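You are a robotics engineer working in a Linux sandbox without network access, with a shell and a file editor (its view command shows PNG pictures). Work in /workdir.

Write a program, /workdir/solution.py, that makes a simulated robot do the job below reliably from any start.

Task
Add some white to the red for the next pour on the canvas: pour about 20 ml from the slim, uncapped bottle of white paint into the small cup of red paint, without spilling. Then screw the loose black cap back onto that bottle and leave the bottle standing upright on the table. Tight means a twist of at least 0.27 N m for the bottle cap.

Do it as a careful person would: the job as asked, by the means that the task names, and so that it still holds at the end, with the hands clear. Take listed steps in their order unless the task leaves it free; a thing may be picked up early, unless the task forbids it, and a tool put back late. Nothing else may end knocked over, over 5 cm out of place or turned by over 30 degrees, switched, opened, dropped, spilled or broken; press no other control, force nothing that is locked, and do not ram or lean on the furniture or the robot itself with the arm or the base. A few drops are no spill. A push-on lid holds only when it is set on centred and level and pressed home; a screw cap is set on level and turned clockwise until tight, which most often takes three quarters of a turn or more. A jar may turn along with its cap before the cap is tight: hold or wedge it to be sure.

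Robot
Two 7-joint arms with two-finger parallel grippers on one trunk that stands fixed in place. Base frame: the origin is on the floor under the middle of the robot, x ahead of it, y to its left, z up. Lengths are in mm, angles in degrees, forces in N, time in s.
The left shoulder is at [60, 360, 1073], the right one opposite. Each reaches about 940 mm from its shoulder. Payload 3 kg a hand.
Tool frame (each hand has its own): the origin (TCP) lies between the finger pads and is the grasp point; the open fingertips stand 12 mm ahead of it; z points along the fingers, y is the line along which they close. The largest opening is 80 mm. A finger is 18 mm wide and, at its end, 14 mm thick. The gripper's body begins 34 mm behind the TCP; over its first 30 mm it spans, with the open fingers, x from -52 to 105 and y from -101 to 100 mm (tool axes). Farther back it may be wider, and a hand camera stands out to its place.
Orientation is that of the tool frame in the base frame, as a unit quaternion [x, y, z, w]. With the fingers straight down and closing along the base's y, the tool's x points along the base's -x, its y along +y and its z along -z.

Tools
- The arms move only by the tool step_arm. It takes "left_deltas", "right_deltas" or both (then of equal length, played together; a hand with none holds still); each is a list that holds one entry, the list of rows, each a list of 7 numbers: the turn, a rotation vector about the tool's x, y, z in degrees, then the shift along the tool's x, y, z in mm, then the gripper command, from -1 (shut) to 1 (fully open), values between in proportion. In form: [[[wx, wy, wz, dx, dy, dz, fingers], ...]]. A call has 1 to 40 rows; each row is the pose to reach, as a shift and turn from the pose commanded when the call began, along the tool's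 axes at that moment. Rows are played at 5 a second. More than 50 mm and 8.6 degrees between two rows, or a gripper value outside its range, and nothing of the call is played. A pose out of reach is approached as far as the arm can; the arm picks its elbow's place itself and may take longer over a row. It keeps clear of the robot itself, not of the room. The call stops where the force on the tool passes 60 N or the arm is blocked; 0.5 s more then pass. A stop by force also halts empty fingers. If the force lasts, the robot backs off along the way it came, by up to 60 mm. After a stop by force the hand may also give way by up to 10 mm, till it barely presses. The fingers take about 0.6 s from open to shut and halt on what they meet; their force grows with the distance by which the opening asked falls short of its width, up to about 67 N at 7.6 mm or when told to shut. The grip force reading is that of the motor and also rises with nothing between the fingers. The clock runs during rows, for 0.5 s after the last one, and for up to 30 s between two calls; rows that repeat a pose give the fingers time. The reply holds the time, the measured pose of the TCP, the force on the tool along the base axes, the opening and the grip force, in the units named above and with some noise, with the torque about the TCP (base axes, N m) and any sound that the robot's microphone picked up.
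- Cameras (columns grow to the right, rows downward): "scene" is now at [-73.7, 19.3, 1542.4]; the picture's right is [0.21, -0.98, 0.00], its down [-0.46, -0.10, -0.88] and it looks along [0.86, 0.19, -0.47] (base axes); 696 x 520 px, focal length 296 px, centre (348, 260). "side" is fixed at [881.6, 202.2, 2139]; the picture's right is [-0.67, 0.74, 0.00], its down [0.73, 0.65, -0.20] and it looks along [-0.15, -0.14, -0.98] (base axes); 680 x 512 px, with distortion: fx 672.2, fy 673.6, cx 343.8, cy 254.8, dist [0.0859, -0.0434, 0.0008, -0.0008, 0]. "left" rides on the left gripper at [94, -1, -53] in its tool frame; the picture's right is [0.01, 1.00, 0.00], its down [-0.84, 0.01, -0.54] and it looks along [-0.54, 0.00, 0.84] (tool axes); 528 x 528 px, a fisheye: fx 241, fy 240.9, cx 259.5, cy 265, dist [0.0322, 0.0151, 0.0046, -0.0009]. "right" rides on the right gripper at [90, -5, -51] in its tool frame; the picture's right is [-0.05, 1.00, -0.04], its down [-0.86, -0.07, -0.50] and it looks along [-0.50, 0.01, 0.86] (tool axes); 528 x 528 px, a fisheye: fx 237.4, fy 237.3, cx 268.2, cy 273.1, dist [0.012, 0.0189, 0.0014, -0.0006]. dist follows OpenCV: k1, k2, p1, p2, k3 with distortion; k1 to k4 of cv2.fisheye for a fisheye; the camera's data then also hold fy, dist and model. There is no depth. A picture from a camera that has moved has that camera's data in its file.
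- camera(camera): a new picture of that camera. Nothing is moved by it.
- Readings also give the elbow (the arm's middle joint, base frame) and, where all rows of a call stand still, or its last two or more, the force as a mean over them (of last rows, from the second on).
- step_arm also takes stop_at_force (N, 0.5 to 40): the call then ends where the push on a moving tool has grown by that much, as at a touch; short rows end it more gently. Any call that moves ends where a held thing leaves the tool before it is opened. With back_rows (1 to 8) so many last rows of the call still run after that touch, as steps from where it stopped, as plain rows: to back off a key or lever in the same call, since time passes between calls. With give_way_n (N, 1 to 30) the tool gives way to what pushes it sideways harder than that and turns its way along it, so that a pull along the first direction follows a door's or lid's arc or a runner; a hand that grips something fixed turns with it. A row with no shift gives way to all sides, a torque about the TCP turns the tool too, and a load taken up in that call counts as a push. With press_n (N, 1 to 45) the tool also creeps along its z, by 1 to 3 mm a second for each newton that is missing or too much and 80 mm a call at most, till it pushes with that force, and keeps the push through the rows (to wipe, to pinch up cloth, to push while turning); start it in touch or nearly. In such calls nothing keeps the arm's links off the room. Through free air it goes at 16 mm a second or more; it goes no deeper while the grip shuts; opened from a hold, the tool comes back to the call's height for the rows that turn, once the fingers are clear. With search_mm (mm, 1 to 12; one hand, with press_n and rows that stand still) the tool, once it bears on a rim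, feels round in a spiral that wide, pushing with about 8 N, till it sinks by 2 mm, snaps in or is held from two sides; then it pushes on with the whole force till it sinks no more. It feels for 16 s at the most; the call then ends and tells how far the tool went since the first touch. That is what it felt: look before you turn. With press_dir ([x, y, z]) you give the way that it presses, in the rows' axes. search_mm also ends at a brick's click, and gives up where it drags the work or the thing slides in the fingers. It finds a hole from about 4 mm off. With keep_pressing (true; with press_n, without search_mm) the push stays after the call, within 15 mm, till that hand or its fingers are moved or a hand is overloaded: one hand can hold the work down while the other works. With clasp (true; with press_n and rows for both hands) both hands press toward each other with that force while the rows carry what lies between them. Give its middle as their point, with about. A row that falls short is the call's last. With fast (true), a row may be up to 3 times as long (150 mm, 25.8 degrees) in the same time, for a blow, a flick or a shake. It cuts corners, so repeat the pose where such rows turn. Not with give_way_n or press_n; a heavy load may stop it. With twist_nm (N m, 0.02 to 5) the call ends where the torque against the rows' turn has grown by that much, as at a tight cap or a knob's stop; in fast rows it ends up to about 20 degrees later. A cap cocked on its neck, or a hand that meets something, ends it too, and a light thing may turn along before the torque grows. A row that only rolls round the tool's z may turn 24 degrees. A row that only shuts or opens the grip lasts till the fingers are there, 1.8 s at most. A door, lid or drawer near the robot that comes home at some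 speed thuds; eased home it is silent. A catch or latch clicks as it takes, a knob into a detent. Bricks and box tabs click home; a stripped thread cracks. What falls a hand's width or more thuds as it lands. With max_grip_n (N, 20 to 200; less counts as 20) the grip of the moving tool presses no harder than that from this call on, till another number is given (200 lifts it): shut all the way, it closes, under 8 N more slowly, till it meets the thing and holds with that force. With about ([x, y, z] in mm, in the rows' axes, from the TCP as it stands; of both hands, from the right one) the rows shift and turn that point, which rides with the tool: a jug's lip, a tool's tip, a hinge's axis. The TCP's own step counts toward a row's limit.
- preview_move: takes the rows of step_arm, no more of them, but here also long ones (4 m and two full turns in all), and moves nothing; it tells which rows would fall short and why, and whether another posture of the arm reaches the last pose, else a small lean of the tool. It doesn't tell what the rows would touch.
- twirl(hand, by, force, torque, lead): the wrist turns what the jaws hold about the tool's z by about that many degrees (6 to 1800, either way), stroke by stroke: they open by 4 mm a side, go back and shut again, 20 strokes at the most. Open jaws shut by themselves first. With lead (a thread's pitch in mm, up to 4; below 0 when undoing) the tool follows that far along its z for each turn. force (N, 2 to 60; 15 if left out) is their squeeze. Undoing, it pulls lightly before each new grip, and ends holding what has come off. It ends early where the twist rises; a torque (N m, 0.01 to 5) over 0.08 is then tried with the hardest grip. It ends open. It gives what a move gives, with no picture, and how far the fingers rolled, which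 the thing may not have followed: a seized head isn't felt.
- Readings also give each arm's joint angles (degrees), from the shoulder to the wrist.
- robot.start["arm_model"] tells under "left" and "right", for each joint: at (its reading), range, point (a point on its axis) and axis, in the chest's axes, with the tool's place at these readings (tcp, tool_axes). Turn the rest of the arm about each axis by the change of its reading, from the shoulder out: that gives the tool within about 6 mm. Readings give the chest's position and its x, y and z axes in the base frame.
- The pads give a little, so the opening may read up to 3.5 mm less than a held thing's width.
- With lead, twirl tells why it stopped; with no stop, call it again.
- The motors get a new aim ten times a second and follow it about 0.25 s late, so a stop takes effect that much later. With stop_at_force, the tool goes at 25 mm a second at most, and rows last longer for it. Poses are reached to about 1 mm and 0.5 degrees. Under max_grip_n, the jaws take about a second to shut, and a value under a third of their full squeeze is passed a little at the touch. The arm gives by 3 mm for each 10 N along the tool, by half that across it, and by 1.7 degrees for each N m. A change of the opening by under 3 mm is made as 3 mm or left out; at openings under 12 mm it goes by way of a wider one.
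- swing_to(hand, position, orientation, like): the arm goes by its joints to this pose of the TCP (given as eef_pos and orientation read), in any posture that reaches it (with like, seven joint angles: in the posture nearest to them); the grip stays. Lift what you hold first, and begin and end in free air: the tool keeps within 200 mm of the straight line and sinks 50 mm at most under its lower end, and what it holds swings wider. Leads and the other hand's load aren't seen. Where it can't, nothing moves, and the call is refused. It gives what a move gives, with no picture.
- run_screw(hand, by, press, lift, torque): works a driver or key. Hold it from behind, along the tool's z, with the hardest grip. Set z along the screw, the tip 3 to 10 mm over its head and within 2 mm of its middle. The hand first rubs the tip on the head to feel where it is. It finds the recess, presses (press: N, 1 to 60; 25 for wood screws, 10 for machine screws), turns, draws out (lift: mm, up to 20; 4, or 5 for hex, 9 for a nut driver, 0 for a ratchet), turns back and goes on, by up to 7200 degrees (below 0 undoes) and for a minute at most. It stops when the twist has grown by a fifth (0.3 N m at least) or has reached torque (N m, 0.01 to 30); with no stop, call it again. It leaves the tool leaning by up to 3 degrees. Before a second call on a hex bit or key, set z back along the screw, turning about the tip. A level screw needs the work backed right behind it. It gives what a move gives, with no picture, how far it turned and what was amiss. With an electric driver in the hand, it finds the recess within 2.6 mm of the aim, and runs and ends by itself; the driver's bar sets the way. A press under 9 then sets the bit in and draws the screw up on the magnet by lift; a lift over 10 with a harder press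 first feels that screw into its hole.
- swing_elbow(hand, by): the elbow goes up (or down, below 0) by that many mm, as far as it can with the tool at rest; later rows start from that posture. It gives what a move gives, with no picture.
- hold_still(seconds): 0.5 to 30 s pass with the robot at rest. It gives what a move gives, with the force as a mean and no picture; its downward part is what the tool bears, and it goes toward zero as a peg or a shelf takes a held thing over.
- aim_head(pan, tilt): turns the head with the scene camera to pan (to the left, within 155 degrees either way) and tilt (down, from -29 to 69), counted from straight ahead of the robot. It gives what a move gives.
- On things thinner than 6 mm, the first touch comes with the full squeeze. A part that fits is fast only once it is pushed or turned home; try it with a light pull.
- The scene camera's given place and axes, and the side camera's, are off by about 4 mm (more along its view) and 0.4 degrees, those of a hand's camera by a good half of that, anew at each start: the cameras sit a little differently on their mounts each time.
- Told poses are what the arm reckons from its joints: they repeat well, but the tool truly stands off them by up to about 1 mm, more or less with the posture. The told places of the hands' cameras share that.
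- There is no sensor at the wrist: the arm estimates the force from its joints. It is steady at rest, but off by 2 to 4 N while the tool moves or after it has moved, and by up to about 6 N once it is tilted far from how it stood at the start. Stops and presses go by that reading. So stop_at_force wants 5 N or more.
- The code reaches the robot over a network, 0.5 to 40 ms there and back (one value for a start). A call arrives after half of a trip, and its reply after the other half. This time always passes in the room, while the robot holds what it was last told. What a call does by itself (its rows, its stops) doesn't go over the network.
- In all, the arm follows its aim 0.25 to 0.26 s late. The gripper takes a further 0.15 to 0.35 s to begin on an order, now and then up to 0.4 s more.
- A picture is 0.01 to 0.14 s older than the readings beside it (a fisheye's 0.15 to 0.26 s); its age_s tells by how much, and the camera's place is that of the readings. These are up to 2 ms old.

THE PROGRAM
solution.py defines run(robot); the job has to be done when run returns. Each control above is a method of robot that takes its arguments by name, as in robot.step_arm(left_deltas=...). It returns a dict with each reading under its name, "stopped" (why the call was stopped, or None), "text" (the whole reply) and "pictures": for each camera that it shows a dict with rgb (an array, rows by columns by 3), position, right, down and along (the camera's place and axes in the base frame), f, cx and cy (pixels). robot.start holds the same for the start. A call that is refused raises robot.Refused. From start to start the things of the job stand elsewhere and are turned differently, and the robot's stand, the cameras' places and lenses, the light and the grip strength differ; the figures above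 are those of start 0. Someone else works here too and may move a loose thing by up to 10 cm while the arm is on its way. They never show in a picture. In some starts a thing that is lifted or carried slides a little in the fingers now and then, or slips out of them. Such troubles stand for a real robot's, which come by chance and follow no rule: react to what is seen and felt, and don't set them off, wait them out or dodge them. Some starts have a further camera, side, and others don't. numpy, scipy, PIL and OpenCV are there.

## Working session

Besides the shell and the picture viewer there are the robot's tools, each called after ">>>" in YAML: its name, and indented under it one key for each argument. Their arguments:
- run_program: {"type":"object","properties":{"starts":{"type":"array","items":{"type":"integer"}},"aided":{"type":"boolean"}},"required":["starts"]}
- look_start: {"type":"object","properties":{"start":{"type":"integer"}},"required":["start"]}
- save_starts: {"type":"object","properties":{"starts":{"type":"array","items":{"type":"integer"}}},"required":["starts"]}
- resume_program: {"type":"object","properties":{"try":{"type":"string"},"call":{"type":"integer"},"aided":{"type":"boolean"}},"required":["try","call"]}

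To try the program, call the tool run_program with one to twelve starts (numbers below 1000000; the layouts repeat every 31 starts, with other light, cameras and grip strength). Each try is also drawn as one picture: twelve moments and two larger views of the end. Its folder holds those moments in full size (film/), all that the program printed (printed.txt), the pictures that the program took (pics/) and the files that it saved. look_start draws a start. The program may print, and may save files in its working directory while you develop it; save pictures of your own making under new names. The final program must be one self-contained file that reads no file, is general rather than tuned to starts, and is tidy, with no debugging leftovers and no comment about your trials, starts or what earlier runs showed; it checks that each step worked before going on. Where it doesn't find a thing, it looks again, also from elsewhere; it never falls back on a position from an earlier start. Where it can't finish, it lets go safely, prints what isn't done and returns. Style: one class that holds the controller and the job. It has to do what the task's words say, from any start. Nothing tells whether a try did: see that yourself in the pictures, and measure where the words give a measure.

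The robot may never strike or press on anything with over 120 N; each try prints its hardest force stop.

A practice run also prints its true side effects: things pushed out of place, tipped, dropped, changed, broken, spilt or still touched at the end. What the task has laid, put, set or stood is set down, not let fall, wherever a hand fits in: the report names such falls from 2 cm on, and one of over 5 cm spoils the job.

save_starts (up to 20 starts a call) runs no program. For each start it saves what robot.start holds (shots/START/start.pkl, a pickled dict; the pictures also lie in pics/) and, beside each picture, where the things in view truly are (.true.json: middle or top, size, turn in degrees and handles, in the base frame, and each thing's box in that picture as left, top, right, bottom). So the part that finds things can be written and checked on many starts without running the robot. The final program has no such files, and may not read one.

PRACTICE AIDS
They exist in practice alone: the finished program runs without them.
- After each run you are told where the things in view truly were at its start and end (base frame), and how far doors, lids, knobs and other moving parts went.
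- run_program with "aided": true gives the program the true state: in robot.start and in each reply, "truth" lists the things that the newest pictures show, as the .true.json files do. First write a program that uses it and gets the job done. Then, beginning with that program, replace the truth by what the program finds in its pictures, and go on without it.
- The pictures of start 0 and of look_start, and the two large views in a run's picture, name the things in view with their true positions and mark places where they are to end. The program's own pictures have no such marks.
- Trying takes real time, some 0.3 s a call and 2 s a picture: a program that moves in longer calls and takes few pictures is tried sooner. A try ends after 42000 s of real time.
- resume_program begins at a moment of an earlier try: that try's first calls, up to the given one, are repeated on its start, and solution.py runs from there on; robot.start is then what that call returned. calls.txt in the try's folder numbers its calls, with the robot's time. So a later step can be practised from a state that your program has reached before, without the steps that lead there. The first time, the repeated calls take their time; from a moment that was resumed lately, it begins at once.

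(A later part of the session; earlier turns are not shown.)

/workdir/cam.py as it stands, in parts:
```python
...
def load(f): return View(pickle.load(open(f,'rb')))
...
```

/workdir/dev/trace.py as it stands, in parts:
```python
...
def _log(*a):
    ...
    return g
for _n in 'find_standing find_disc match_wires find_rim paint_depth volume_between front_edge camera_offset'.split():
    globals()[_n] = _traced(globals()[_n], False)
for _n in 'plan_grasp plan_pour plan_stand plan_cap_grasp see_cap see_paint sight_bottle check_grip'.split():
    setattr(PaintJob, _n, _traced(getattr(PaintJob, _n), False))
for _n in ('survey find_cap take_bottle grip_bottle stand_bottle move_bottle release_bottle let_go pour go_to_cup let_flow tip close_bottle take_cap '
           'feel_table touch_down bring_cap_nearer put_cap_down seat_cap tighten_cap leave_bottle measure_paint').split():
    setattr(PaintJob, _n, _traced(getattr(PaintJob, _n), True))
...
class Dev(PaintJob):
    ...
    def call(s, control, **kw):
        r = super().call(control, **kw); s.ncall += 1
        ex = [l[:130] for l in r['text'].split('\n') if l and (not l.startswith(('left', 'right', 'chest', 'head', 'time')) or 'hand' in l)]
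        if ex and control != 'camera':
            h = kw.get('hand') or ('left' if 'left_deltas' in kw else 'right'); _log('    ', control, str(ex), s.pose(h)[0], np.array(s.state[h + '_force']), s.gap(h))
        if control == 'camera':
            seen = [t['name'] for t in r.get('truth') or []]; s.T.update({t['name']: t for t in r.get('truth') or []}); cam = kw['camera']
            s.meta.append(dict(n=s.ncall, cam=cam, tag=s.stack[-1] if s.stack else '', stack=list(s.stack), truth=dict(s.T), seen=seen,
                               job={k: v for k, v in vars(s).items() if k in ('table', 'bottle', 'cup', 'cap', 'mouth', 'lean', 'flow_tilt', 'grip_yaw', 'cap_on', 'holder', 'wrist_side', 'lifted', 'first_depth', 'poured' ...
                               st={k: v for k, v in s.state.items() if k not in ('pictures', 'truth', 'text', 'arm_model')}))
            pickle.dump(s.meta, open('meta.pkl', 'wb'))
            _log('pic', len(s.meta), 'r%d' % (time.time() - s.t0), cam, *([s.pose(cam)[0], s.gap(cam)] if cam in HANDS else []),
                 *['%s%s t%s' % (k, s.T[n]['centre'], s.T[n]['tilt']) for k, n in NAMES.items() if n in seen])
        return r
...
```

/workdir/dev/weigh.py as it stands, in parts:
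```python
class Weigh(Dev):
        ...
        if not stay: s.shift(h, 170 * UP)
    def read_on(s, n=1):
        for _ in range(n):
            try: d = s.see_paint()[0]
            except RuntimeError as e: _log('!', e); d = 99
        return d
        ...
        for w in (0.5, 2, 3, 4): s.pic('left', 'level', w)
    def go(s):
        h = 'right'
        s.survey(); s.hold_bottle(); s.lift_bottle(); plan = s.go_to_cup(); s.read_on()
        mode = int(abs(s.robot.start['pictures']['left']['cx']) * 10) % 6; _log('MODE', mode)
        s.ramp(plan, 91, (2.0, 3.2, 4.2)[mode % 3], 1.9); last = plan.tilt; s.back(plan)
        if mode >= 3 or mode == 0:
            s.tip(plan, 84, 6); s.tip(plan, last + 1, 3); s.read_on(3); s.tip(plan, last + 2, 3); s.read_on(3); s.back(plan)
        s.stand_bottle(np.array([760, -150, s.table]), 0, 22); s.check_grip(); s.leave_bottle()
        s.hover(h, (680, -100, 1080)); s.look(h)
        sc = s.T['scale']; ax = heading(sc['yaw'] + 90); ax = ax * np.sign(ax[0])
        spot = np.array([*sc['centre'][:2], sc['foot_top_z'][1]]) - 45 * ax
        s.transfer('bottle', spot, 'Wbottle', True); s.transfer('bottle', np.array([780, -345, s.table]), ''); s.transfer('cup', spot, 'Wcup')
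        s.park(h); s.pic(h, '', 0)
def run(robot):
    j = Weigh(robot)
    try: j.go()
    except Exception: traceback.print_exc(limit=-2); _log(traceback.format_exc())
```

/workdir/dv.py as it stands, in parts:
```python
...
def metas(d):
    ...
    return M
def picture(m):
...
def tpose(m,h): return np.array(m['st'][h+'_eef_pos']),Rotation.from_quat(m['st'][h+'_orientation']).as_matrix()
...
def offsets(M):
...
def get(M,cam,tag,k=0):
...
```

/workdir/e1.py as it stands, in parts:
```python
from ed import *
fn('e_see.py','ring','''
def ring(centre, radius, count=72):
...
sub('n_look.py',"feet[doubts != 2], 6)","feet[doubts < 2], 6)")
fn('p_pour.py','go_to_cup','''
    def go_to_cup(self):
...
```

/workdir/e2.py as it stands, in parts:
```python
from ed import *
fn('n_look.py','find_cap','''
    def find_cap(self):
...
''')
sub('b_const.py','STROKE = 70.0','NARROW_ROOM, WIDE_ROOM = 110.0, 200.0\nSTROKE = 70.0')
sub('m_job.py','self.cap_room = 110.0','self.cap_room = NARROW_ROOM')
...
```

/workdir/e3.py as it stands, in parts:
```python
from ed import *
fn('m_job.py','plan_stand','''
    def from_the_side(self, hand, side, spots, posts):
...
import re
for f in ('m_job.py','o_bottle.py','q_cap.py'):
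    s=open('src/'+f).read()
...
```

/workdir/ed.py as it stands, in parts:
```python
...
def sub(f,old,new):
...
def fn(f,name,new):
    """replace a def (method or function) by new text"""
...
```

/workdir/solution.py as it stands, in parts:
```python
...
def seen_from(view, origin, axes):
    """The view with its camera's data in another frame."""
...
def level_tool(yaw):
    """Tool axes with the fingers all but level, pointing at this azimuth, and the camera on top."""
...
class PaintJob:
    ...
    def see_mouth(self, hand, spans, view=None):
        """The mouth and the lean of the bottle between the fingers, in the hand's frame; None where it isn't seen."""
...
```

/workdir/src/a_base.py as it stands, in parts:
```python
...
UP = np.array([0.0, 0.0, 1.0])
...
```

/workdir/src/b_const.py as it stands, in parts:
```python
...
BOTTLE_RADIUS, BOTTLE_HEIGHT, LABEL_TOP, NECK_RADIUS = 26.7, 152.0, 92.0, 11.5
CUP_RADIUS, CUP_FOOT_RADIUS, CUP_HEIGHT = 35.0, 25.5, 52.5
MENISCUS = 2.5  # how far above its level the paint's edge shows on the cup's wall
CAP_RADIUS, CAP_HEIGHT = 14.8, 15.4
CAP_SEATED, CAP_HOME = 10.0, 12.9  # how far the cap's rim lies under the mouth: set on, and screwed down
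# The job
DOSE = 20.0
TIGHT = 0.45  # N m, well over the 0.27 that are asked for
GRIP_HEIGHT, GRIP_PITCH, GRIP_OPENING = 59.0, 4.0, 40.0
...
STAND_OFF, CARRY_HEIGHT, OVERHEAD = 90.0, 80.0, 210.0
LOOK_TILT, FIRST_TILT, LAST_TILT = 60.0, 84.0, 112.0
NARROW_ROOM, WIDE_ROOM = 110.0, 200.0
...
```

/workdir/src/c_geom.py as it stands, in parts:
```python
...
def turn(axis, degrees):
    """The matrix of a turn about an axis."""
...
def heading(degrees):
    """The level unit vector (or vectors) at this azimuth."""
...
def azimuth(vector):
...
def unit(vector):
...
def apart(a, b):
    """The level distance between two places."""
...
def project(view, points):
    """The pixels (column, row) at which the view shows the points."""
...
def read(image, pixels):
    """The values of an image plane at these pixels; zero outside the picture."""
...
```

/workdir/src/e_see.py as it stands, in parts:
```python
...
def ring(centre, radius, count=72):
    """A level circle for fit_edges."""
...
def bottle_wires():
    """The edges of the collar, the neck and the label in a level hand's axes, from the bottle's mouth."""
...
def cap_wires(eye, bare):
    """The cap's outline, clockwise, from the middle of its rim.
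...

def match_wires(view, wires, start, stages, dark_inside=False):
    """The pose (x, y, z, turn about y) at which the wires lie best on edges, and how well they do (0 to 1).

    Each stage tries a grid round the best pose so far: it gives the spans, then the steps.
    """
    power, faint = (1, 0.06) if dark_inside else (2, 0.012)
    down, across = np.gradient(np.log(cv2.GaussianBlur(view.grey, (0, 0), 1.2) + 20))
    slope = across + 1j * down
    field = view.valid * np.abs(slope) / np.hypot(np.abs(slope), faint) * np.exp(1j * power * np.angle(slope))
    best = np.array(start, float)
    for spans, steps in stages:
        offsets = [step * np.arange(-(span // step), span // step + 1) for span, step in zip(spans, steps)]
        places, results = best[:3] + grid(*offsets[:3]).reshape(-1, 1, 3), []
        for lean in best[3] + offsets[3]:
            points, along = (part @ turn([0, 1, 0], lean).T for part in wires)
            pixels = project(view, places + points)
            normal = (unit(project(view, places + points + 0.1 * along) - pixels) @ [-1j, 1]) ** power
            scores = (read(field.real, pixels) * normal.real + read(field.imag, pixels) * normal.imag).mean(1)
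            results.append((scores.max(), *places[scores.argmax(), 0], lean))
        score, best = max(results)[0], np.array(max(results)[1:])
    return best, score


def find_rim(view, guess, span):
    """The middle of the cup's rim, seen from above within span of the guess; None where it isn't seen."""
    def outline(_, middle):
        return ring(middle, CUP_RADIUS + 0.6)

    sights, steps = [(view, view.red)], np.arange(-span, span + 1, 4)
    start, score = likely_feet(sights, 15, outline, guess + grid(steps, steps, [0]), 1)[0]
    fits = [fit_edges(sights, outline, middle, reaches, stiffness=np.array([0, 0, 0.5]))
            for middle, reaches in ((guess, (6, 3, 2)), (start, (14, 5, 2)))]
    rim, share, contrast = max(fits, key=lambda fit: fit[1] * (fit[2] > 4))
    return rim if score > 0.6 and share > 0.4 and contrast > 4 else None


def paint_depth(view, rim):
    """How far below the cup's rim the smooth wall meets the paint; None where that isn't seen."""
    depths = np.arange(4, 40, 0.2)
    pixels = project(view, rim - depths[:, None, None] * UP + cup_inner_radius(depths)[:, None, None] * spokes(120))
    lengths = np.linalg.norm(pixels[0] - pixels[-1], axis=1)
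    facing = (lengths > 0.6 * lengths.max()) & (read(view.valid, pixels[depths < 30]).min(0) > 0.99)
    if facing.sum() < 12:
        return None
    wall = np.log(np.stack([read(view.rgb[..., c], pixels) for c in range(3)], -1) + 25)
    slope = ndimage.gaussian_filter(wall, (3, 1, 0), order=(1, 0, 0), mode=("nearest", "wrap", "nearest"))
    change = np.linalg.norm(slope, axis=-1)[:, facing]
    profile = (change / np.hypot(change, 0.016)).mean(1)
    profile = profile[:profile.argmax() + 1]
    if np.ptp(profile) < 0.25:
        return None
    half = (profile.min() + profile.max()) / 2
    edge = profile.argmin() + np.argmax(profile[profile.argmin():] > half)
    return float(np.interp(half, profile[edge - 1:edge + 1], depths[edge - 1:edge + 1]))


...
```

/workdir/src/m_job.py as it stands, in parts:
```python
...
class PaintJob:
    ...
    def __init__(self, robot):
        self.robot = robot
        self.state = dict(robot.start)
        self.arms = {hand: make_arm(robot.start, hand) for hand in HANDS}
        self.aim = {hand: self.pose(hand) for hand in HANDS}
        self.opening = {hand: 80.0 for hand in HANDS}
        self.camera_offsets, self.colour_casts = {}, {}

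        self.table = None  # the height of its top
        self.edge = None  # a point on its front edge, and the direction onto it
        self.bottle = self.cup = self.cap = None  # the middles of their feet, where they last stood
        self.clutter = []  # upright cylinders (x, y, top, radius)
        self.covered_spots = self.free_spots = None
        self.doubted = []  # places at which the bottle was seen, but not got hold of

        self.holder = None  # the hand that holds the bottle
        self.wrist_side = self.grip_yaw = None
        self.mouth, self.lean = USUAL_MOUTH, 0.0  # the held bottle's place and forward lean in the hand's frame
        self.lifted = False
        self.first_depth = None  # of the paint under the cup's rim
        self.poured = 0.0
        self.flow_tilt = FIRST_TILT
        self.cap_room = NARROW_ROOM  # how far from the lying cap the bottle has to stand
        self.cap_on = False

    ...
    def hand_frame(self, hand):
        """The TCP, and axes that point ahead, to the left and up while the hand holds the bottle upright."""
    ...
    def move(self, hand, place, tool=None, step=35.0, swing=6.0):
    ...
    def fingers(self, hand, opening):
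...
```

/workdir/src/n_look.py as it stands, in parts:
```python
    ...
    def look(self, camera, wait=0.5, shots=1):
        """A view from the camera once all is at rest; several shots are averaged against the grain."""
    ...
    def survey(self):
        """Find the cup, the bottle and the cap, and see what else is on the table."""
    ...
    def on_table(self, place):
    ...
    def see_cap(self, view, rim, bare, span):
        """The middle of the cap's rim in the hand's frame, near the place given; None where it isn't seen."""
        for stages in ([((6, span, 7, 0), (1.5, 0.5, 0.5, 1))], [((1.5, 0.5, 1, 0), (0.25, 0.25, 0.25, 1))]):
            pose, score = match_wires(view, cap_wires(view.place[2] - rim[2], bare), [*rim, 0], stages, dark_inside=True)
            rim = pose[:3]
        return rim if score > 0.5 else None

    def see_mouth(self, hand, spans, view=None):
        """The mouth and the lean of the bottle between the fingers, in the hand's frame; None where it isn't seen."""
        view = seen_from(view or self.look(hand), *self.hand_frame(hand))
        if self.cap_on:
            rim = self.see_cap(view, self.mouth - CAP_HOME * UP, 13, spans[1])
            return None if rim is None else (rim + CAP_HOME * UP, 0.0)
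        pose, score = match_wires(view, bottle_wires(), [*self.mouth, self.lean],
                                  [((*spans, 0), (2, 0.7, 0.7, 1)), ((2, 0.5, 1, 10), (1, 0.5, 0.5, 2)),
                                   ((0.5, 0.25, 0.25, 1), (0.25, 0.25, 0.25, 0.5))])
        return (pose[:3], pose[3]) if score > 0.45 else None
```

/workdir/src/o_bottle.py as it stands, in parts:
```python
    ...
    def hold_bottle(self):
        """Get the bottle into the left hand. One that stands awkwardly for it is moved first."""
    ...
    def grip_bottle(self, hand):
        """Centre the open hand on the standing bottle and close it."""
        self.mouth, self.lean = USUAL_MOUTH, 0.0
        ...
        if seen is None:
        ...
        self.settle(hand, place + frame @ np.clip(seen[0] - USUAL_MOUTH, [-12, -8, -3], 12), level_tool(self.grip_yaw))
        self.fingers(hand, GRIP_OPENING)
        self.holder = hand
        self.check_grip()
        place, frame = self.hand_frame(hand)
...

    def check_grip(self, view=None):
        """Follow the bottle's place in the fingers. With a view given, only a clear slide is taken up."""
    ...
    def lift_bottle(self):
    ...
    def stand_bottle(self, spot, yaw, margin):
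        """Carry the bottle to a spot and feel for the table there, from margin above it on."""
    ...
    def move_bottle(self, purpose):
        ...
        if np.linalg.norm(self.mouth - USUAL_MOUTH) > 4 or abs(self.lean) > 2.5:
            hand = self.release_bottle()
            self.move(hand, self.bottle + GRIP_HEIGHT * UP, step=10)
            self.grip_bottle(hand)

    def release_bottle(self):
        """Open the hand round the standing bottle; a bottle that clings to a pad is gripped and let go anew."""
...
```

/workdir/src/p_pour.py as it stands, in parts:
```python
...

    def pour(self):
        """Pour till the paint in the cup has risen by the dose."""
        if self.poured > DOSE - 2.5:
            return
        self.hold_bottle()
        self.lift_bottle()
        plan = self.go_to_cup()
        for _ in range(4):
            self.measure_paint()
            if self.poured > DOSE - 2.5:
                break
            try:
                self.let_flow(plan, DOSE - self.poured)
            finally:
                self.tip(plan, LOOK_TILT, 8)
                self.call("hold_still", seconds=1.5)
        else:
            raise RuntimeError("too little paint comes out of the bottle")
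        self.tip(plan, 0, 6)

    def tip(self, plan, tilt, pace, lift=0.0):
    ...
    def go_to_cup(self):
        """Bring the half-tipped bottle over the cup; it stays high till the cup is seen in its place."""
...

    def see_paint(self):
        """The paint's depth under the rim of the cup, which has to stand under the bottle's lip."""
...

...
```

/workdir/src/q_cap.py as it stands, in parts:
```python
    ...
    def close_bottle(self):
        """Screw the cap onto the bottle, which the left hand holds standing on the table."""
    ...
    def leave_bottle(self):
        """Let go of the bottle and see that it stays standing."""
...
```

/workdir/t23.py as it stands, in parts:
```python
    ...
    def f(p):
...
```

```bash
cd /workdir && cp -r src src_old && cat > e7.py <<'E'
from ed import *
import re
sub('b_const.py','''MENISCUS = 2.5  # how far above its level the paint's edge shows on the cup's wall
''','')
sub('b_const.py','''CUP_RADIUS, CUP_FOOT''','''PAINT_RADIUS = 25.5  # of the paint's surface in the bottle
ML_PER_MM = np.pi * PAINT_RADIUS ** 2 / 1000
CUP_RADIUS, CUP_FOOT''')
sub('b_const.py','DOSE = 20.0\n','DOSE, SHORTFALL = 20.0, 2.5\n')
sub('b_const.py','LOOK_TILT, FIRST_TILT, LAST_TILT = 60.0, 84.0, 112.0','LOOK_TILT, LAST_TILT = 60.0, 112.0')
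sub('e_see.py','''def match_wires(view, wires, start, stages, dark_inside=False):
    """The pose (x, y, z, turn about y) at which the wires lie best on edges, and how well they do (0 to 1).

    Each stage tries a grid round the best pose so far: it gives the spans, then the steps.
    """
    power, faint = (1, 0.06) if dark_inside else (2, 0.012)
''','''def match_wires(view, wires, start, stages, faint=0.012, dark_inside=False):
    """The pose (x, y, z, turn about y) at which the wires lie best on edges, and how well they do (0 to 1).

    Each stage tries a grid round the best pose so far: it gives the spans, then the steps. Edges
    with less contrast than faint count for less.
    """
    power = 1 if dark_inside else 2
''')
s=open('src/e_see.py').read(); s=s[:s.index('def paint_depth')]+'''def paint_level(view, mouth, guess, span):
    """How high the paint stands in the upright bottle, within span of the guess, and how well it shows (0 to 1).

    The view looks down through the shoulder at the paint's far edge; the label's top gives the bottle's exact place.
    """
    label = ring(-56.5 * UP, 26.4)[:2]
    mouth = match_wires(view, label, [*mouth, 0], [((2, 2, 2, 0), (0.4, 0.4, 0.4, 1)),
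                                                   ((0.45, 0.45, 0.45, 0), (0.1, 0.1, 0.1, 1))], faint=0.3)[0][:3]
    levels = guess + np.arange(-span, span, 0.1)
    outward = heading(azimuth(mouth - view.place) + np.linspace(-100, 100, 80))
    points = mouth + (levels[:, None, None] - BOTTLE_HEIGHT) * UP + PAINT_RADIUS * outward
    pixels = project(view, points)
    inward = unit(project(view, points + 0.1 * np.cross(UP, outward)) - pixels) @ [-1j, 1]
    image = np.log(cv2.GaussianBlur(view.grey, (0, 0), 1.0) + 20)
    down, across = np.gradient(image - 0.7 * cv2.GaussianBlur(image, (0, 0), 2.5))
    slope = (read(across, pixels) + 1j * read(down, pixels)) / inward
    scores = (np.abs(slope) / np.hypot(np.abs(slope), 0.008) * np.exp(-0.5 * (np.angle(slope) / 0.3) ** 2)).mean(1)
    near = np.abs(levels - levels[scores.argmax()]) < 1.5
    return levels[near][slope.real.mean(1)[near].argmax()], scores.max()


def neck_whiteness(view, mouth, upright):
    """Along the lowest line of the tipped bottle's neck: how like the paint in its shoulder it looks (0 at best).

    upright holds the bottle's axes; it and the mouth are in the view's frame, whose z points up.
    """
    axis = upright[:, 2]
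    low = unit(axis[2] * axis - UP)

    def colours(depths, radius):
        points = mouth - depths[:, None, None] * axis + radius * low + np.linspace(-3, 3, 13)[:, None] * np.cross(axis, low)
        return np.log(np.stack([read(view.rgb[..., c], project(view, points)).mean(1) for c in range(3)], -1) + 20)

    unlike = colours(np.arange(2, 13.1, 0.5), NECK_RADIUS - 2.2) - np.median(colours(np.arange(28, 44), NECK_RADIUS), 0)
    return unlike.min(1) - 2 * np.ptp(unlike, axis=1)
'''
s=s.replace('''def neck_whiteness(view, mouth, upright):
    """Along the lowest line of the tipped bottle's neck: how like the paint in its shoulder it looks (0 at best).

    upright holds the bottle's axes; it and the mouth are in the view's frame, whose z points up.
    """
    axis = upright[:, 2]
''','''def neck_whiteness(view, mouth, axis):
    """Along the lowest line of the tipped bottle's neck: how like the paint in its shoulder it looks (0 at best)."""
''')
open('src/e_see.py','w').write(s)
sub('e_see.py','''    return rim if score > 0.6 and share > 0.4 and contrast > 4 else None''',
'''    seen = read(view.valid, project(view, outline(view, rim)[0])).mean()
    return rim if score > 0.3 + 0.3 * seen and share > 0.1 + 0.3 * seen and contrast > 4 else None''')
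sub('n_look.py','''            pose, score = match_wires(view, cap_wires(view.place[2] - rim[2], bare), [*rim, 0], stages, dark_inside=True)
''','''            wires = cap_wires(view.place[2] - rim[2], bare)
            pose, score = match_wires(view, wires, [*rim, 0], stages, faint=0.06, dark_inside=True)
''')
sub('n_look.py','''        pose, score = match_wires(view, bottle_wires(), [*self.mouth, self.lean],
                                  [((*spans, 0), (2, 0.7, 0.7, 1)), ((2, 0.5, 1, 10), (1, 0.5, 0.5, 2)),
                                   ((0.5, 0.25, 0.25, 1), (0.25, 0.25, 0.25, 0.5))])
        return''','''        stages = [((*spans, 0), (2, 0.7, 0.7, 1)), ((2, 0.5, 1, 4), (1, 0.5, 0.5, 2)),
                  ((0.5, 0.25, 0.25, 1), (0.25, 0.25, 0.25, 0.5))]
        fits = []
        for change in (0, 4, -4, 8, -8):
            fits.append(match_wires(view, bottle_wires(), [*self.mouth, self.lean + change], stages))
            if fits[-1][1] > 0.55:
                break
        pose, score = max(fits, key=lambda fit: fit[1])
        return''')
sub('m_job.py','''        self.first_depth = None  # of the paint under the cup's rim
        self.poured = 0.0
        self.flow_tilt = FIRST_TILT
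''','''        self.first_levels = None  # of the paint in the bottle, as seen from each viewpoint
        self.poured, self.gauged = 0.0, False  # what has run out, and whether the level has been read since
''')
sub('o_bottle.py','''        self.fingers(hand, GRIP_OPENING)
        self.holder = hand
''','''        if hand == "left" and not self.gauged:
            self.gauge_paint(place + frame @ seen[0])
        self.fingers(hand, GRIP_OPENING)
        self.holder = hand
''')
sub('o_bottle.py','''            hand = self.release_bottle()
            self.move(hand, self.bottle + GRIP_HEIGHT * UP, step=10)
            self.grip_bottle(hand)
''','''            self.regrip()

    def regrip(self):
        hand = self.release_bottle()
        self.move(hand, self.bottle + GRIP_HEIGHT * UP, step=10)
        self.grip_bottle(hand)
''')
fn('p_pour.py','pour','''
    def pour(self):
        """Pour in portions that rather fall short, till the paint in the bottle has sunk by the dose."""
        self.hold_bottle()
        for _ in range(5):
            if self.poured > DOSE - SHORTFALL:
                return
            self.lift_bottle()
            plan = self.go_to_cup()
            try:
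                self.let_flow(plan, 0.9 * (DOSE - self.poured))
            finally:
                self.tip(plan, LOOK_TILT, 8)
                self.call("hold_still", seconds=1.5)
                self.tip(plan, 0, 6)
            self.check_grip()
            self.stand_bottle(self.bottle, self.grip_yaw, 22)
            self.regrip()
        raise RuntimeError("little paint comes out of the bottle")
''')
s=open('src/p_pour.py').read(); s=s[:s.index('    def see_paint')]+'''    def check_cup(self):
        """See that the cup stands under the bottle's lip."""
        rim = find_rim(self.look("left"), self.cup + CUP_HEIGHT * UP, 12)
        if rim is None or apart(rim, self.cup) > 9:
            raise RuntimeError("the cup isn't under the bottle")
        return self.on_table(rim)

    def see_neck(self):
        view = self.look("left")
        self.check_grip(view)
        place, frame = self.hand_frame("left")
        return neck_whiteness(view, place + frame @ self.mouth, frame @ turn([0, 1, 0], self.lean) @ UP)

    def find_onset(self, plan):
        """Tip the bottle bit by bit till the paint is half way along the neck, and return that tilt."""
        expected = 94.2 + 0.38 * (34 - np.median(self.first_levels) + self.poured / ML_PER_MM)
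        self.tip(plan, expected - 8, 4)
        self.check_cup()
        self.tip(plan, expected - 4, 2)
        empty = self.see_neck()
        for tilt in expected + np.array([-2.5, -1.5, -0.8, -0.1, 0.6, 1.3, 2.3]):
            self.tip(plan, tilt, 2)
            filled = (self.see_neck() > np.maximum(empty + 0.15, -0.6)).mean()
            if filled > 0.5:
                return tilt - 1.2 * (filled - 0.5)
        return expected + 1

    def let_flow(self, plan, wanted):
        """Hold the bottle tipped past the onset, as far and as long as the amount needs. A slide ends it early."""
        self.cup = self.check_cup()
        onset = self.find_onset(plan)
        self.gauged = False
        self.tip(plan, onset + 3.5 + wanted / 9, 2)
        mouth, began, seconds = self.mouth, self.state["time_s"] - 0.5, wanted / FLOW
        try:
            while self.mouth is mouth and self.state["time_s"] < began + seconds - 1.5:
                self.see_neck()
            if self.mouth is mouth and self.state["time_s"] < began + seconds - 0.25:
                self.call("hold_still", seconds=max(began + seconds - self.state["time_s"], 0.5))
        finally:
            self.poured += FLOW * (self.state["time_s"] - began)

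    def gauge_paint(self, mouth):
        """Read the level from the open hand round the standing bottle, and correct what is thought to be poured."""
        place, readings = self.aim["left"][0], []
        for index, rise in enumerate((16, 8, 0)):
            self.move("left", place + rise * UP, step=8)
            search = (36, 14) if self.first_levels is None else (self.first_levels[index] - self.poured / ML_PER_MM, 8)
            readings.append(paint_level(self.look("left", shots=2), mouth, *search))
        levels, scores = np.transpose(readings)
        if self.first_levels is None:
            self.first_levels = levels
        elif scores.max() > 0.4:
            self.poured = ML_PER_MM * np.median((self.first_levels - levels)[scores > 0.4])
        self.gauged = True
'''
open('src/p_pour.py','w').write(s)
sub('b_const.py','TIGHT =','FLOW = 3.3  # ml a second, roughly\nTIGHT =')
s=open('dev/trace.py').read()
s=s.replace('paint_depth volume_between','paint_level').replace('see_cap see_paint','see_cap check_cup').replace('measure_paint','gauge_paint find_onset regrip').replace("'flow_tilt', ",'').replace("'first_depth'","'first_levels'")
s=s.replace("def run(robot)","""    def gauge_paint(s, mouth):
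        p = s.poured; super().gauge_paint(mouth); _log('GAUGE', p, s.poured, s.first_levels)
    def see_neck(s):
        s.stack.append('see_neck')
        try: w = super().see_neck()
        finally: s.stack.pop()
        _log('NECK', np.degrees(np.arccos(s.hand_frame('left')[1][2, 2])), w[::4]); return w
def run(robot)""")
open('dev/trace.py','w').write(s)
open('dev/nopour.py','w').write('''
def _no_flow(s, plan, wanted): s.poured = 20
Dev.let_flow = _no_flow
''')
s=open('dev/weigh.py').read()
a=s.index('    def read_on'); b=s.index('        s.stand_bottle(np.array([760')
s=s[:a]+'''    def go(s):
        h = 'right'
        s.survey(); lay27 = apart(s.bottle, B27) < 12 and apart(s.cup, C27) < 12
        s.pour()
        if not lay27: s.close_bottle(); s.leave_bottle(); return
        s.lift_bottle()
'''+s[b:]
open('dev/weigh.py','w').write(s)
E
python3 e7.py; for s in 27 58 244; do ./lg 23 $s "find_standing" | head -2; done
```

```text
14 15.2   = find_standing ([770.8 34.3 795.6] 0.72)
14 15.2   = find_standing ([781.4 -66 795.5] 0.80)
14 14.8   = find_standing ([769.3 35.6 793.7] 0.68)
14 14.8   = find_standing ([780.8 -65.9 793.7] 0.76)
14 15.3   = find_standing ([770.7 33.8 795.9] 0.64)
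14 15.3   = find_standing ([779.6 -65.7 797.6] 0.83)
```

```bash
cd /workdir && sed -i 's/B27/[780, -66]/; s/C27/[770, 34]/' dev/weigh.py && cat > t33.py <<'E'
from lv import *
last=None
for x in V:
    if x['job']['cap_on'] or x['run'][:3] not in('019','020','023'): continue
    if x['run']!=last: print(' ',x['run'],end=': '); last=x['run']
    v=seen_from(x['v'],np.zeros(3),x['F'].T)
    pose,s=match_wires(x['v'],bottle_wires(),[0,0,93,0],[((10,10,8,0),(2,0.7,0.7,1)),((2,0.5,1,0),(.5,0.25,0.25,2))])
    print('%.1f(%.1f)'%paint_level(v,x['F']@pose[:3],28,20),end=' ')
E
SET=free python3 t33.py; cat src/*.py dev/trace.py dev/weigh.py > solution.py; python3 -c "import solution"
```

```text
  019/1: 33.2(0.8)   019/3: 33.4(0.9) 33.7(0.8) 33.5(0.9) 33.3(0.8)   019/4: 33.0(0.8) 32.9(0.7) 32.9(0.8) 32.9(0.7) 32.8(0.8) 32.8(0.8) 33.0(0.7) 32.6(0.7) 32.8(0.7) 32.3(0.7) 33.1(0.7) 32.9(0.7) 32.9(0.7) 33.0(0.7)   019/5: 36.5(0.7)   019/9: 38.8(0.8)   019/14: 31.9(0.8) 32.2(0.8) 33.2(0.8)   019/20: 35.5(0.8) 35.7(0.8) 36.3(0.8) 36.5(0.8) 36.0(0.8) 35.9(0.8) 36.0(0.8) 36.3(0.8) 36.2(0.8) 36.0(0.9) 36.4(0.8) 36.5(0.8) 36.3(0.8) 36.5(0.8) 36.3(0.8) 35.3(0.8)   019/28: 30.5(0.7)   019/29: 32.3(0.7) 30.8(0.7) 31.8(0.7)   019/30: 37.0(0.7)   020/0: 36.2(0.8) 23.8(0.6) 23.6(0.7) 23.5(0.6) 23.8(0.7)   020/2: 30.5(0.7)   020/3: 33.4(0.9)   020/4: 33.1(0.8)   020/7: 33.4(0.7) 12.6(0.3) 29.9(0.3) 8.0(0.4) 29.9(0.3) 18.0(0.4)   020/11: 30.5(0.7)   020/12: 33.7(0.8) 33.7(0.8) 34.6(0.8)   020/16: 29.4(0.9) 19.2(0.7) 18.3(0.8)   020/20: 35.4(0.8)   020/22: 37.2(0.9)   020/25: 36.3(0.8)   020/27: 36.2(0.8)   023/27: 36.3(0.8) 23.3(0.7)   023/58: 35.8(0.8) 25.2(0.7)   023/89: 30.4(0.8) 16.8(0.7)   023/120: 29.4(0.7) 8.0(0.4)   023/151: 33.7(0.8) 18.2(0.8)   023/182: 36.0(0.8) 8.0(0.4)   023/213: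 33.3(0.7)   023/244: 32.9(0.7) 26.8(0.8) 
```

>>> run_program:
  starts: [275,306,337,368,399,213,0,2,3,7,11,25]
  aided: true

```text
start 275: the program ran to its end; ended at 24 s after 20 calls; force stops 0; side effects: none; picture: runs/024_start275/film.png
truly, at the start (base frame, mm): white paint bottle middle [778.0, -66.0, 872.0], turned 60.0 degrees; red paint cup middle [769.0, 34.0, 821.0], turned 58.0 degrees; bottle cap middle [786.0, -261.0, 803.0], turned -90.0 degrees
truly, at the end (base frame, mm): white paint bottle middle [778.0, -66.0, 872.0], turned 60.0 degrees; red paint cup middle [769.0, 34.0, 821.0], turned 58.0 degrees
truly, parts that move: scale tare button slides from 0 (shut) to 2 (open) mm: -0 at the start, -0 to -0 on the way, -0 at the end
Traceback (most recent call last):
  File "solution.py", line 1407, in go
    s.survey(); lay27 = apart(s.bottle, [780, -66]) < 12 and apart(s.cup, [770, 34]) < 12
                        ~~~~~^^^^^^^^^^^^^^^^^^^^^^
  File "solution.py", line 74, in apart
    return np.linalg.norm((np.asarray(a) - np.asarray(b))[..., :2], axis=-1)
                           ~~~~~~~~~~~~~~^~~~~~~~~~~~~~~
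ValueError: operands could not be broadcast together with shapes (3,) (2,)

start 306: the program ran to its end; ended at 24 s after 20 calls; force stops 0; side effects: none; picture: runs/024_start306/film.png
truly, at the start (base frame, mm): white paint bottle middle [778.0, -66.0, 872.0], turned 60.0 degrees; red paint cup middle [769.0, 34.0, 821.0], turned 58.0 degrees; bottle cap middle [786.0, -261.0, 803.0], turned -90.0 degrees; scale tare button middle [891.0, -258.0, 814.0], slid to -0.0 (shut 0.0, open 2.0)
truly, at the end (base frame, mm): white paint bottle middle [778.0, -66.0, 872.0], turned 60.0 degrees; red paint cup middle [769.0, 34.0, 821.0], turned 58.0 degrees
truly, parts that move: scale tare button slides from 0 (shut) to 2 (open) mm: -0 at the start, -0 to -0 on the way, -0 at the end
Traceback (most recent call last):
  File "solution.py", line 1407, in go
    s.survey(); lay27 = apart(s.bottle, [780, -66]) < 12 and apart(s.cup, [770, 34]) < 12
                        ~~~~~^^^^^^^^^^^^^^^^^^^^^^
  File "solution.py", line 74, in apart
    return np.linalg.norm((np.asarray(a) - np.asarray(b))[..., :2], axis=-1)
                           ~~~~~~~~~~~~~~^~~~~~~~~~~~~~~
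ValueError: operands could not be broadcast together with shapes (3,) (2,)

start 337: the program ran to its end; ended at 25 s after 20 calls; force stops 0; side effects: none; picture: runs/024_start337/film.png
truly, at the start (base frame, mm): white paint bottle middle [778.0, -66.0, 872.0], turned 60.0 degrees; red paint cup middle [769.0, 34.0, 821.0], turned 58.0 degrees; bottle cap middle [786.0, -261.0, 803.0], turned -90.0 degrees
truly, at the end (base frame, mm): white paint bottle middle [778.0, -66.0, 872.0], turned 60.0 degrees; red paint cup middle [769.0, 34.0, 821.0], turned 58.0 degrees
truly, parts that move: scale tare button slides from 0 (shut) to 2 (open) mm: -0 at the start, -0 to -0 on the way, -0 at the end
Traceback (most recent call last):
  File "solution.py", line 1407, in go
    s.survey(); lay27 = apart(s.bottle, [780, -66]) < 12 and apart(s.cup, [770, 34]) < 12
                        ~~~~~^^^^^^^^^^^^^^^^^^^^^^
  File "solution.py", line 74, in apart
    return np.linalg.norm((np.asarray(a) - np.asarray(b))[..., :2], axis=-1)
                           ~~~~~~~~~~~~~~^~~~~~~~~~~~~~~
ValueError: operands could not be broadcast together with shapes (3,) (2,)

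start 368: the program ran to its end; ended at 25 s after 20 calls; force stops 0; side effects: none; picture: runs/024_start368/film.png
truly, at the start (base frame, mm): white paint bottle middle [778.0, -66.0, 872.0], turned 60.0 degrees; red paint cup middle [769.0, 34.0, 821.0], turned 58.0 degrees
truly, at the end (base frame, mm): white paint bottle middle [778.0, -66.0, 872.0], turned 60.0 degrees; red paint cup middle [769.0, 34.0, 821.0], turned 58.0 degrees
truly, parts that move: scale tare button slides from 0 (shut) to 2 (open) mm: -0 at the start, -0 to -0 on the way, -0 at the end
Traceback (most recent call last):
  File "solution.py", line 1407, in go
    s.survey(); lay27 = apart(s.bottle, [780, -66]) < 12 and apart(s.cup, [770, 34]) < 12
                        ~~~~~^^^^^^^^^^^^^^^^^^^^^^
  File "solution.py", line 74, in apart
    return np.linalg.norm((np.asarray(a) - np.asarray(b))[..., :2], axis=-1)
                           ~~~~~~~~~~~~~~^~~~~~~~~~~~~~~
ValueError: operands could not be broadcast together with shapes (3,) (2,)

start 399: the program ran to its end; ended at 27 s after 20 calls; force stops 0; side effects: none; picture: runs/024_start399/film.png
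truly, at the start (base frame, mm): white paint bottle middle [778.0, -66.0, 872.0], turned 60.0 degrees; red paint cup middle [769.0, 34.0, 821.0], turned 58.0 degrees
truly, at the end (base frame, mm): white paint bottle middle [778.0, -66.0, 872.0], turned 60.0 degrees; red paint cup middle [769.0, 34.0, 821.0], turned 58.0 degrees
truly, parts that move: scale tare button slides from 0 (shut) to 2 (open) mm: -0 at the start, -0 to -0 on the way, -0 at the end
Traceback (most recent call last):
  File "solution.py", line 1407, in go
    s.survey(); lay27 = apart(s.bottle, [780, -66]) < 12 and apart(s.cup, [770, 34]) < 12
                        ~~~~~^^^^^^^^^^^^^^^^^^^^^^
  File "solution.py", line 74, in apart
    return np.linalg.norm((np.asarray(a) - np.asarray(b))[..., :2], axis=-1)
                           ~~~~~~~~~~~~~~^~~~~~~~~~~~~~~
ValueError: operands could not be broadcast together with shapes (3,) (2,)

start 213: the program ran to its end; ended at 24 s after 20 calls; force stops 0; side effects: none; picture: runs/024_start213/film.png
truly, at the start (base frame, mm): white paint bottle middle [778.0, -66.0, 872.0], turned 60.0 degrees; red paint cup middle [769.0, 34.0, 821.0], turned 58.0 degrees
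truly, at the end (base frame, mm): white paint bottle middle [778.0, -66.0, 872.0], turned 60.0 degrees; red paint cup middle [769.0, 34.0, 821.0], turned 58.0 degrees
truly, parts that move: scale tare button slides from 0 (shut) to 2 (open) mm: -0 at the start, -0 to -0 on the way, -0 at the end
Traceback (most recent call last):
  File "solution.py", line 1407, in go
    s.survey(); lay27 = apart(s.bottle, [780, -66]) < 12 and apart(s.cup, [770, 34]) < 12
                        ~~~~~^^^^^^^^^^^^^^^^^^^^^^
  File "solution.py", line 74, in apart
    return np.linalg.norm((np.asarray(a) - np.asarray(b))[..., :2], axis=-1)
                           ~~~~~~~~~~~~~~^~~~~~~~~~~~~~~
ValueError: operands could not be broadcast together with shapes (3,) (2,)

start 0: the program ran to its end; ended at 23 s after 20 calls; force stops 0; side effects: none; picture: runs/024_start0/film.png
truly, at the start (base frame, mm): white paint bottle middle [876.0, 222.0, 881.0], turned -102.0 degrees; red paint cup middle [675.0, 129.0, 831.0], turned 165.0 degrees; bottle cap middle [799.0, -122.0, 812.0], turned -59.0 degrees; scale tare button middle [944.0, -165.0, 823.0], slid to -0.0 (shut 0.0, open 2.0)
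truly, at the end (base frame, mm): white paint bottle middle [876.0, 222.0, 881.0], turned -102.0 degrees; red paint cup middle [675.0, 129.0, 831.0], turned 165.0 degrees
truly, parts that move: scale tare button slides from 0 (shut) to 2 (open) mm: -0 at the start, -0 to -0 on the way, -0 at the end
Traceback (most recent call last):
  File "solution.py", line 1407, in go
    s.survey(); lay27 = apart(s.bottle, [780, -66]) < 12 and apart(s.cup, [770, 34]) < 12
                        ~~~~~^^^^^^^^^^^^^^^^^^^^^^
  File "solution.py", line 74, in apart
    return np.linalg.norm((np.asarray(a) - np.asarray(b))[..., :2], axis=-1)
                           ~~~~~~~~~~~~~~^~~~~~~~~~~~~~~
ValueError: operands could not be broadcast together with shapes (3,) (2,)

start 2: the program ran to its end; ended at 23 s after 20 calls; force stops 0; side effects: none; picture: runs/024_start2/film.png
truly, at the start (base frame, mm): white paint bottle middle [828.0, 34.0, 879.0], turned 110.0 degrees; red paint cup middle [752.0, 157.0, 829.0], turned -95.0 degrees; bottle cap middle [745.0, -256.0, 811.0], turned -66.0 degrees
truly, at the end (base frame, mm): white paint bottle middle [828.0, 34.0, 879.0], turned 110.0 degrees; red paint cup middle [752.0, 157.0, 829.0], turned -95.0 degrees; bottle cap middle [745.0, -256.0, 811.0], turned -66.0 degrees
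truly, parts that move: scale tare button slides from 0 (shut) to 2 (open) mm: -0 at the start, -0 to -0 on the way, -0 at the end
Traceback (most recent call last):
  File "solution.py", line 1407, in go
    s.survey(); lay27 = apart(s.bottle, [780, -66]) < 12 and apart(s.cup, [770, 34]) < 12
                        ~~~~~^^^^^^^^^^^^^^^^^^^^^^
  File "solution.py", line 74, in apart
    return np.linalg.norm((np.asarray(a) - np.asarray(b))[..., :2], axis=-1)
                           ~~~~~~~~~~~~~~^~~~~~~~~~~~~~~
ValueError: operands could not be broadcast together with shapes (3,) (2,)

start 3: the program ran to its end; ended at 25 s after 20 calls; force stops 0; side effects: none; picture: runs/024_start3/film.png
truly, at the start (base frame, mm): white paint bottle middle [762.0, -169.0, 870.0], turned -5.0 degrees; red paint cup middle [869.0, -4.0, 820.0], turned -41.0 degrees
truly, at the end (base frame, mm): white paint bottle middle [762.0, -169.0, 870.0], turned -5.0 degrees; red paint cup middle [869.0, -4.0, 820.0], turned -41.0 degrees
truly, parts that move: scale tare button slides from 0 (shut) to 2 (open) mm: -0 at the start, -0 to -0 on the way, -0 at the end
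Traceback (most recent call last):
  File "solution.py", line 1407, in go
    s.survey(); lay27 = apart(s.bottle, [780, -66]) < 12 and apart(s.cup, [770, 34]) < 12
                        ~~~~~^^^^^^^^^^^^^^^^^^^^^^
  File "solution.py", line 74, in apart
    return np.linalg.norm((np.asarray(a) - np.asarray(b))[..., :2], axis=-1)
                           ~~~~~~~~~~~~~~^~~~~~~~~~~~~~~
ValueError: operands could not be broadcast together with shapes (3,) (2,)

start 7: the program ran to its end; ended at 24 s after 20 calls; force stops 0; side effects: none; picture: runs/024_start7/film.png
truly, at the start (base frame, mm): white paint bottle middle [716.0, -233.0, 870.0], turned 72.0 degrees; red paint cup middle [903.0, 112.0, 819.0], turned -150.0 degrees
truly, at the end (base frame, mm): white paint bottle middle [716.0, -233.0, 870.0], turned 72.0 degrees; red paint cup middle [903.0, 112.0, 819.0], turned -150.0 degrees
truly, parts that move: scale tare button slides from 0 (shut) to 2 (open) mm: -0 at the start, -0 to -0 on the way, -0 at the end
Traceback (most recent call last):
  File "solution.py", line 1407, in go
    s.survey(); lay27 = apart(s.bottle, [780, -66]) < 12 and apart(s.cup, [770, 34]) < 12
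                        ~~~~~^^^^^^^^^^^^^^^^^^^^^^
  File "solution.py", line 74, in apart
    return np.linalg.norm((np.asarray(a) - np.asarray(b))[..., :2], axis=-1)
                           ~~~~~~~~~~~~~~^~~~~~~~~~~~~~~
ValueError: operands could not be broadcast together with shapes (3,) (2,)

start 11: the program ran to its end; ended at 23 s after 20 calls; force stops 0; side effects: none; picture: runs/024_start11/film.png
truly, at the start (base frame, mm): white paint bottle middle [710.0, 51.0, 871.0], turned 130.0 degrees; red paint cup middle [793.0, 80.0, 821.0], turned 126.0 degrees; bottle cap middle [765.0, -193.0, 803.0], turned -153.0 degrees; scale tare button middle [883.0, -123.0, 814.0], slid to -0.0 (shut 0.0, open 2.0)
truly, at the end (base frame, mm): white paint bottle middle [710.0, 51.0, 871.0], turned 130.0 degrees; red paint cup middle [793.0, 80.0, 821.0], turned 126.0 degrees
truly, parts that move: scale tare button slides from 0 (shut) to 2 (open) mm: -0 at the start, -0 to -0 on the way, -0 at the end; spray bottle trigger turns from 0 (shut) to 20 (open) degrees: -0 at the start, -0 to -0 on the way, -0 at the end
Traceback (most recent call last):
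  File "solution.py", line 1407, in go
    s.survey(); lay27 = apart(s.bottle, [780, -66]) < 12 and apart(s.cup, [770, 34]) < 12
                        ~~~~~^^^^^^^^^^^^^^^^^^^^^^
  File "solution.py", line 74, in apart
    return np.linalg.norm((np.asarray(a) - np.asarray(b))[..., :2], axis=-1)
                           ~~~~~~~~~~~~~~^~~~~~~~~~~~~~~
ValueError: operands could not be broadcast together with shapes (3,) (2,)

start 25: the program ran to its end; ended at 23 s after 20 calls; force stops 0; side effects: none; picture: runs/024_start25/film.png
truly, at the start (base frame, mm): white paint bottle middle [875.0, 30.0, 883.0], turned 160.0 degrees; red paint cup middle [726.0, 195.0, 833.0], turned -147.0 degrees; bottle cap middle [833.0, -131.0, 815.0], turned -108.0 degrees
truly, at the end (base frame, mm): white paint bottle middle [875.0, 30.0, 883.0], turned 160.0 degrees; red paint cup middle [726.0, 195.0, 833.0], turned -147.0 degrees
truly, parts that move: scale tare button slides from 0 (shut) to 2 (open) mm: -0 at the start, -0 to -0 on the way, -0 at the end
Traceback (most recent call last):
  File "solution.py", line 1407, in go
    s.survey(); lay27 = apart(s.bottle, [780, -66]) < 12 and apart(s.cup, [770, 34]) < 12
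                        ~~~~~^^^^^^^^^^^^^^^^^^^^^^
  File "solution.py", line 74, in apart
    return np.linalg.norm((np.asarray(a) - np.asarray(b))[..., :2], axis=-1)
                           ~~~~~~~~~~~~~~^~~~~~~~~~~~~~~
ValueError: operands could not be broadcast together with shapes (3,) (2,)
```

```bash
cd /workdir && sed -i 's/\[780, -66\]/[780, -66, 0]/; s/\[770, 34\]/[770, 34, 0]/' dev/weigh.py && cat src/*.py dev/trace.py dev/weigh.py > solution.py && rm -rf runs/024_* && mkdir -p /tmp/smoke && cat > smoke.py <<'E'
import dv,pickle,os,numpy as np
import solution as S
M=dv.metas('/workdir/runs/023_start27'); st=pickle.load(open('/workdir/shots/27/start.pkl','rb')); os.chdir('/tmp/smoke')
class Rb:
    start=st; Refused=KeyError; t=0; m=None
    def r(s,dt): s.t+=dt; return {**s.m['st'],'time_s':s.t,'text':'','pictures':{'left':dv.picture(s.m)},'truth':list(s.m['truth'].values())}
    def hold_still(s,seconds): return s.r(seconds)
    def camera(s,camera): return s.r(0.3)
rb=Rb(); j=S.Weigh(rb); j.camera_offsets=dv.offsets(M); j.colour_casts={'left':np.ones(3)}
rb.m=m=dv.get(M,'left','grip_bottle'); j.call('hold_still',seconds=1); j.move=lambda *a,**k:None
p,F=j.hand_frame('left'); seen=j.see_mouth('left',(10,6,8)); j.gauge_paint(p+F@seen[0]); j.gauge_paint(p+F@seen[0])
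P=[m for m in M if m['tag']=='see_paint'][:14]
for k in('cup','table','mouth','lean','holder'): setattr(j,k,P[1]['job'][k])
def tip(plan,tilt,pace): rb.m=min(P,key=lambda m:abs(np.degrees(np.arccos((dv.tpose(m,'left')[1]@S.level_tool(0).T)[2,2]))-tilt))
j.tip=tip; tip(0,60,0); j.let_flow(None,18); print(j.poured); print(open('log.txt').read()[-2600:])
E
python3 smoke.py | grep -v "pic \|match_w\|check_grip" | cut -c1-150
```

```text
18.000000000000064
37 14.800000000000004 NECK 96.40 [-0.3 -0.3 -0.2 -0.2 -0.2 -0.3]
39 15.600000000000005 NECK 96.40 [-0.3 -0.3 -0.2 -0.2 -0.2 -0.3]
41 16.400000000000006 NECK 96.40 [-0.3 -0.3 -0.2 -0.2 -0.2 -0.3]
43 17.200000000000006 NECK 96.40 [-0.3 -0.3 -0.2 -0.2 -0.2 -0.3]
45 18.000000000000007 NECK 96.40 [-0.3 -0.3 -0.2 -0.2 -0.2 -0.3]
```

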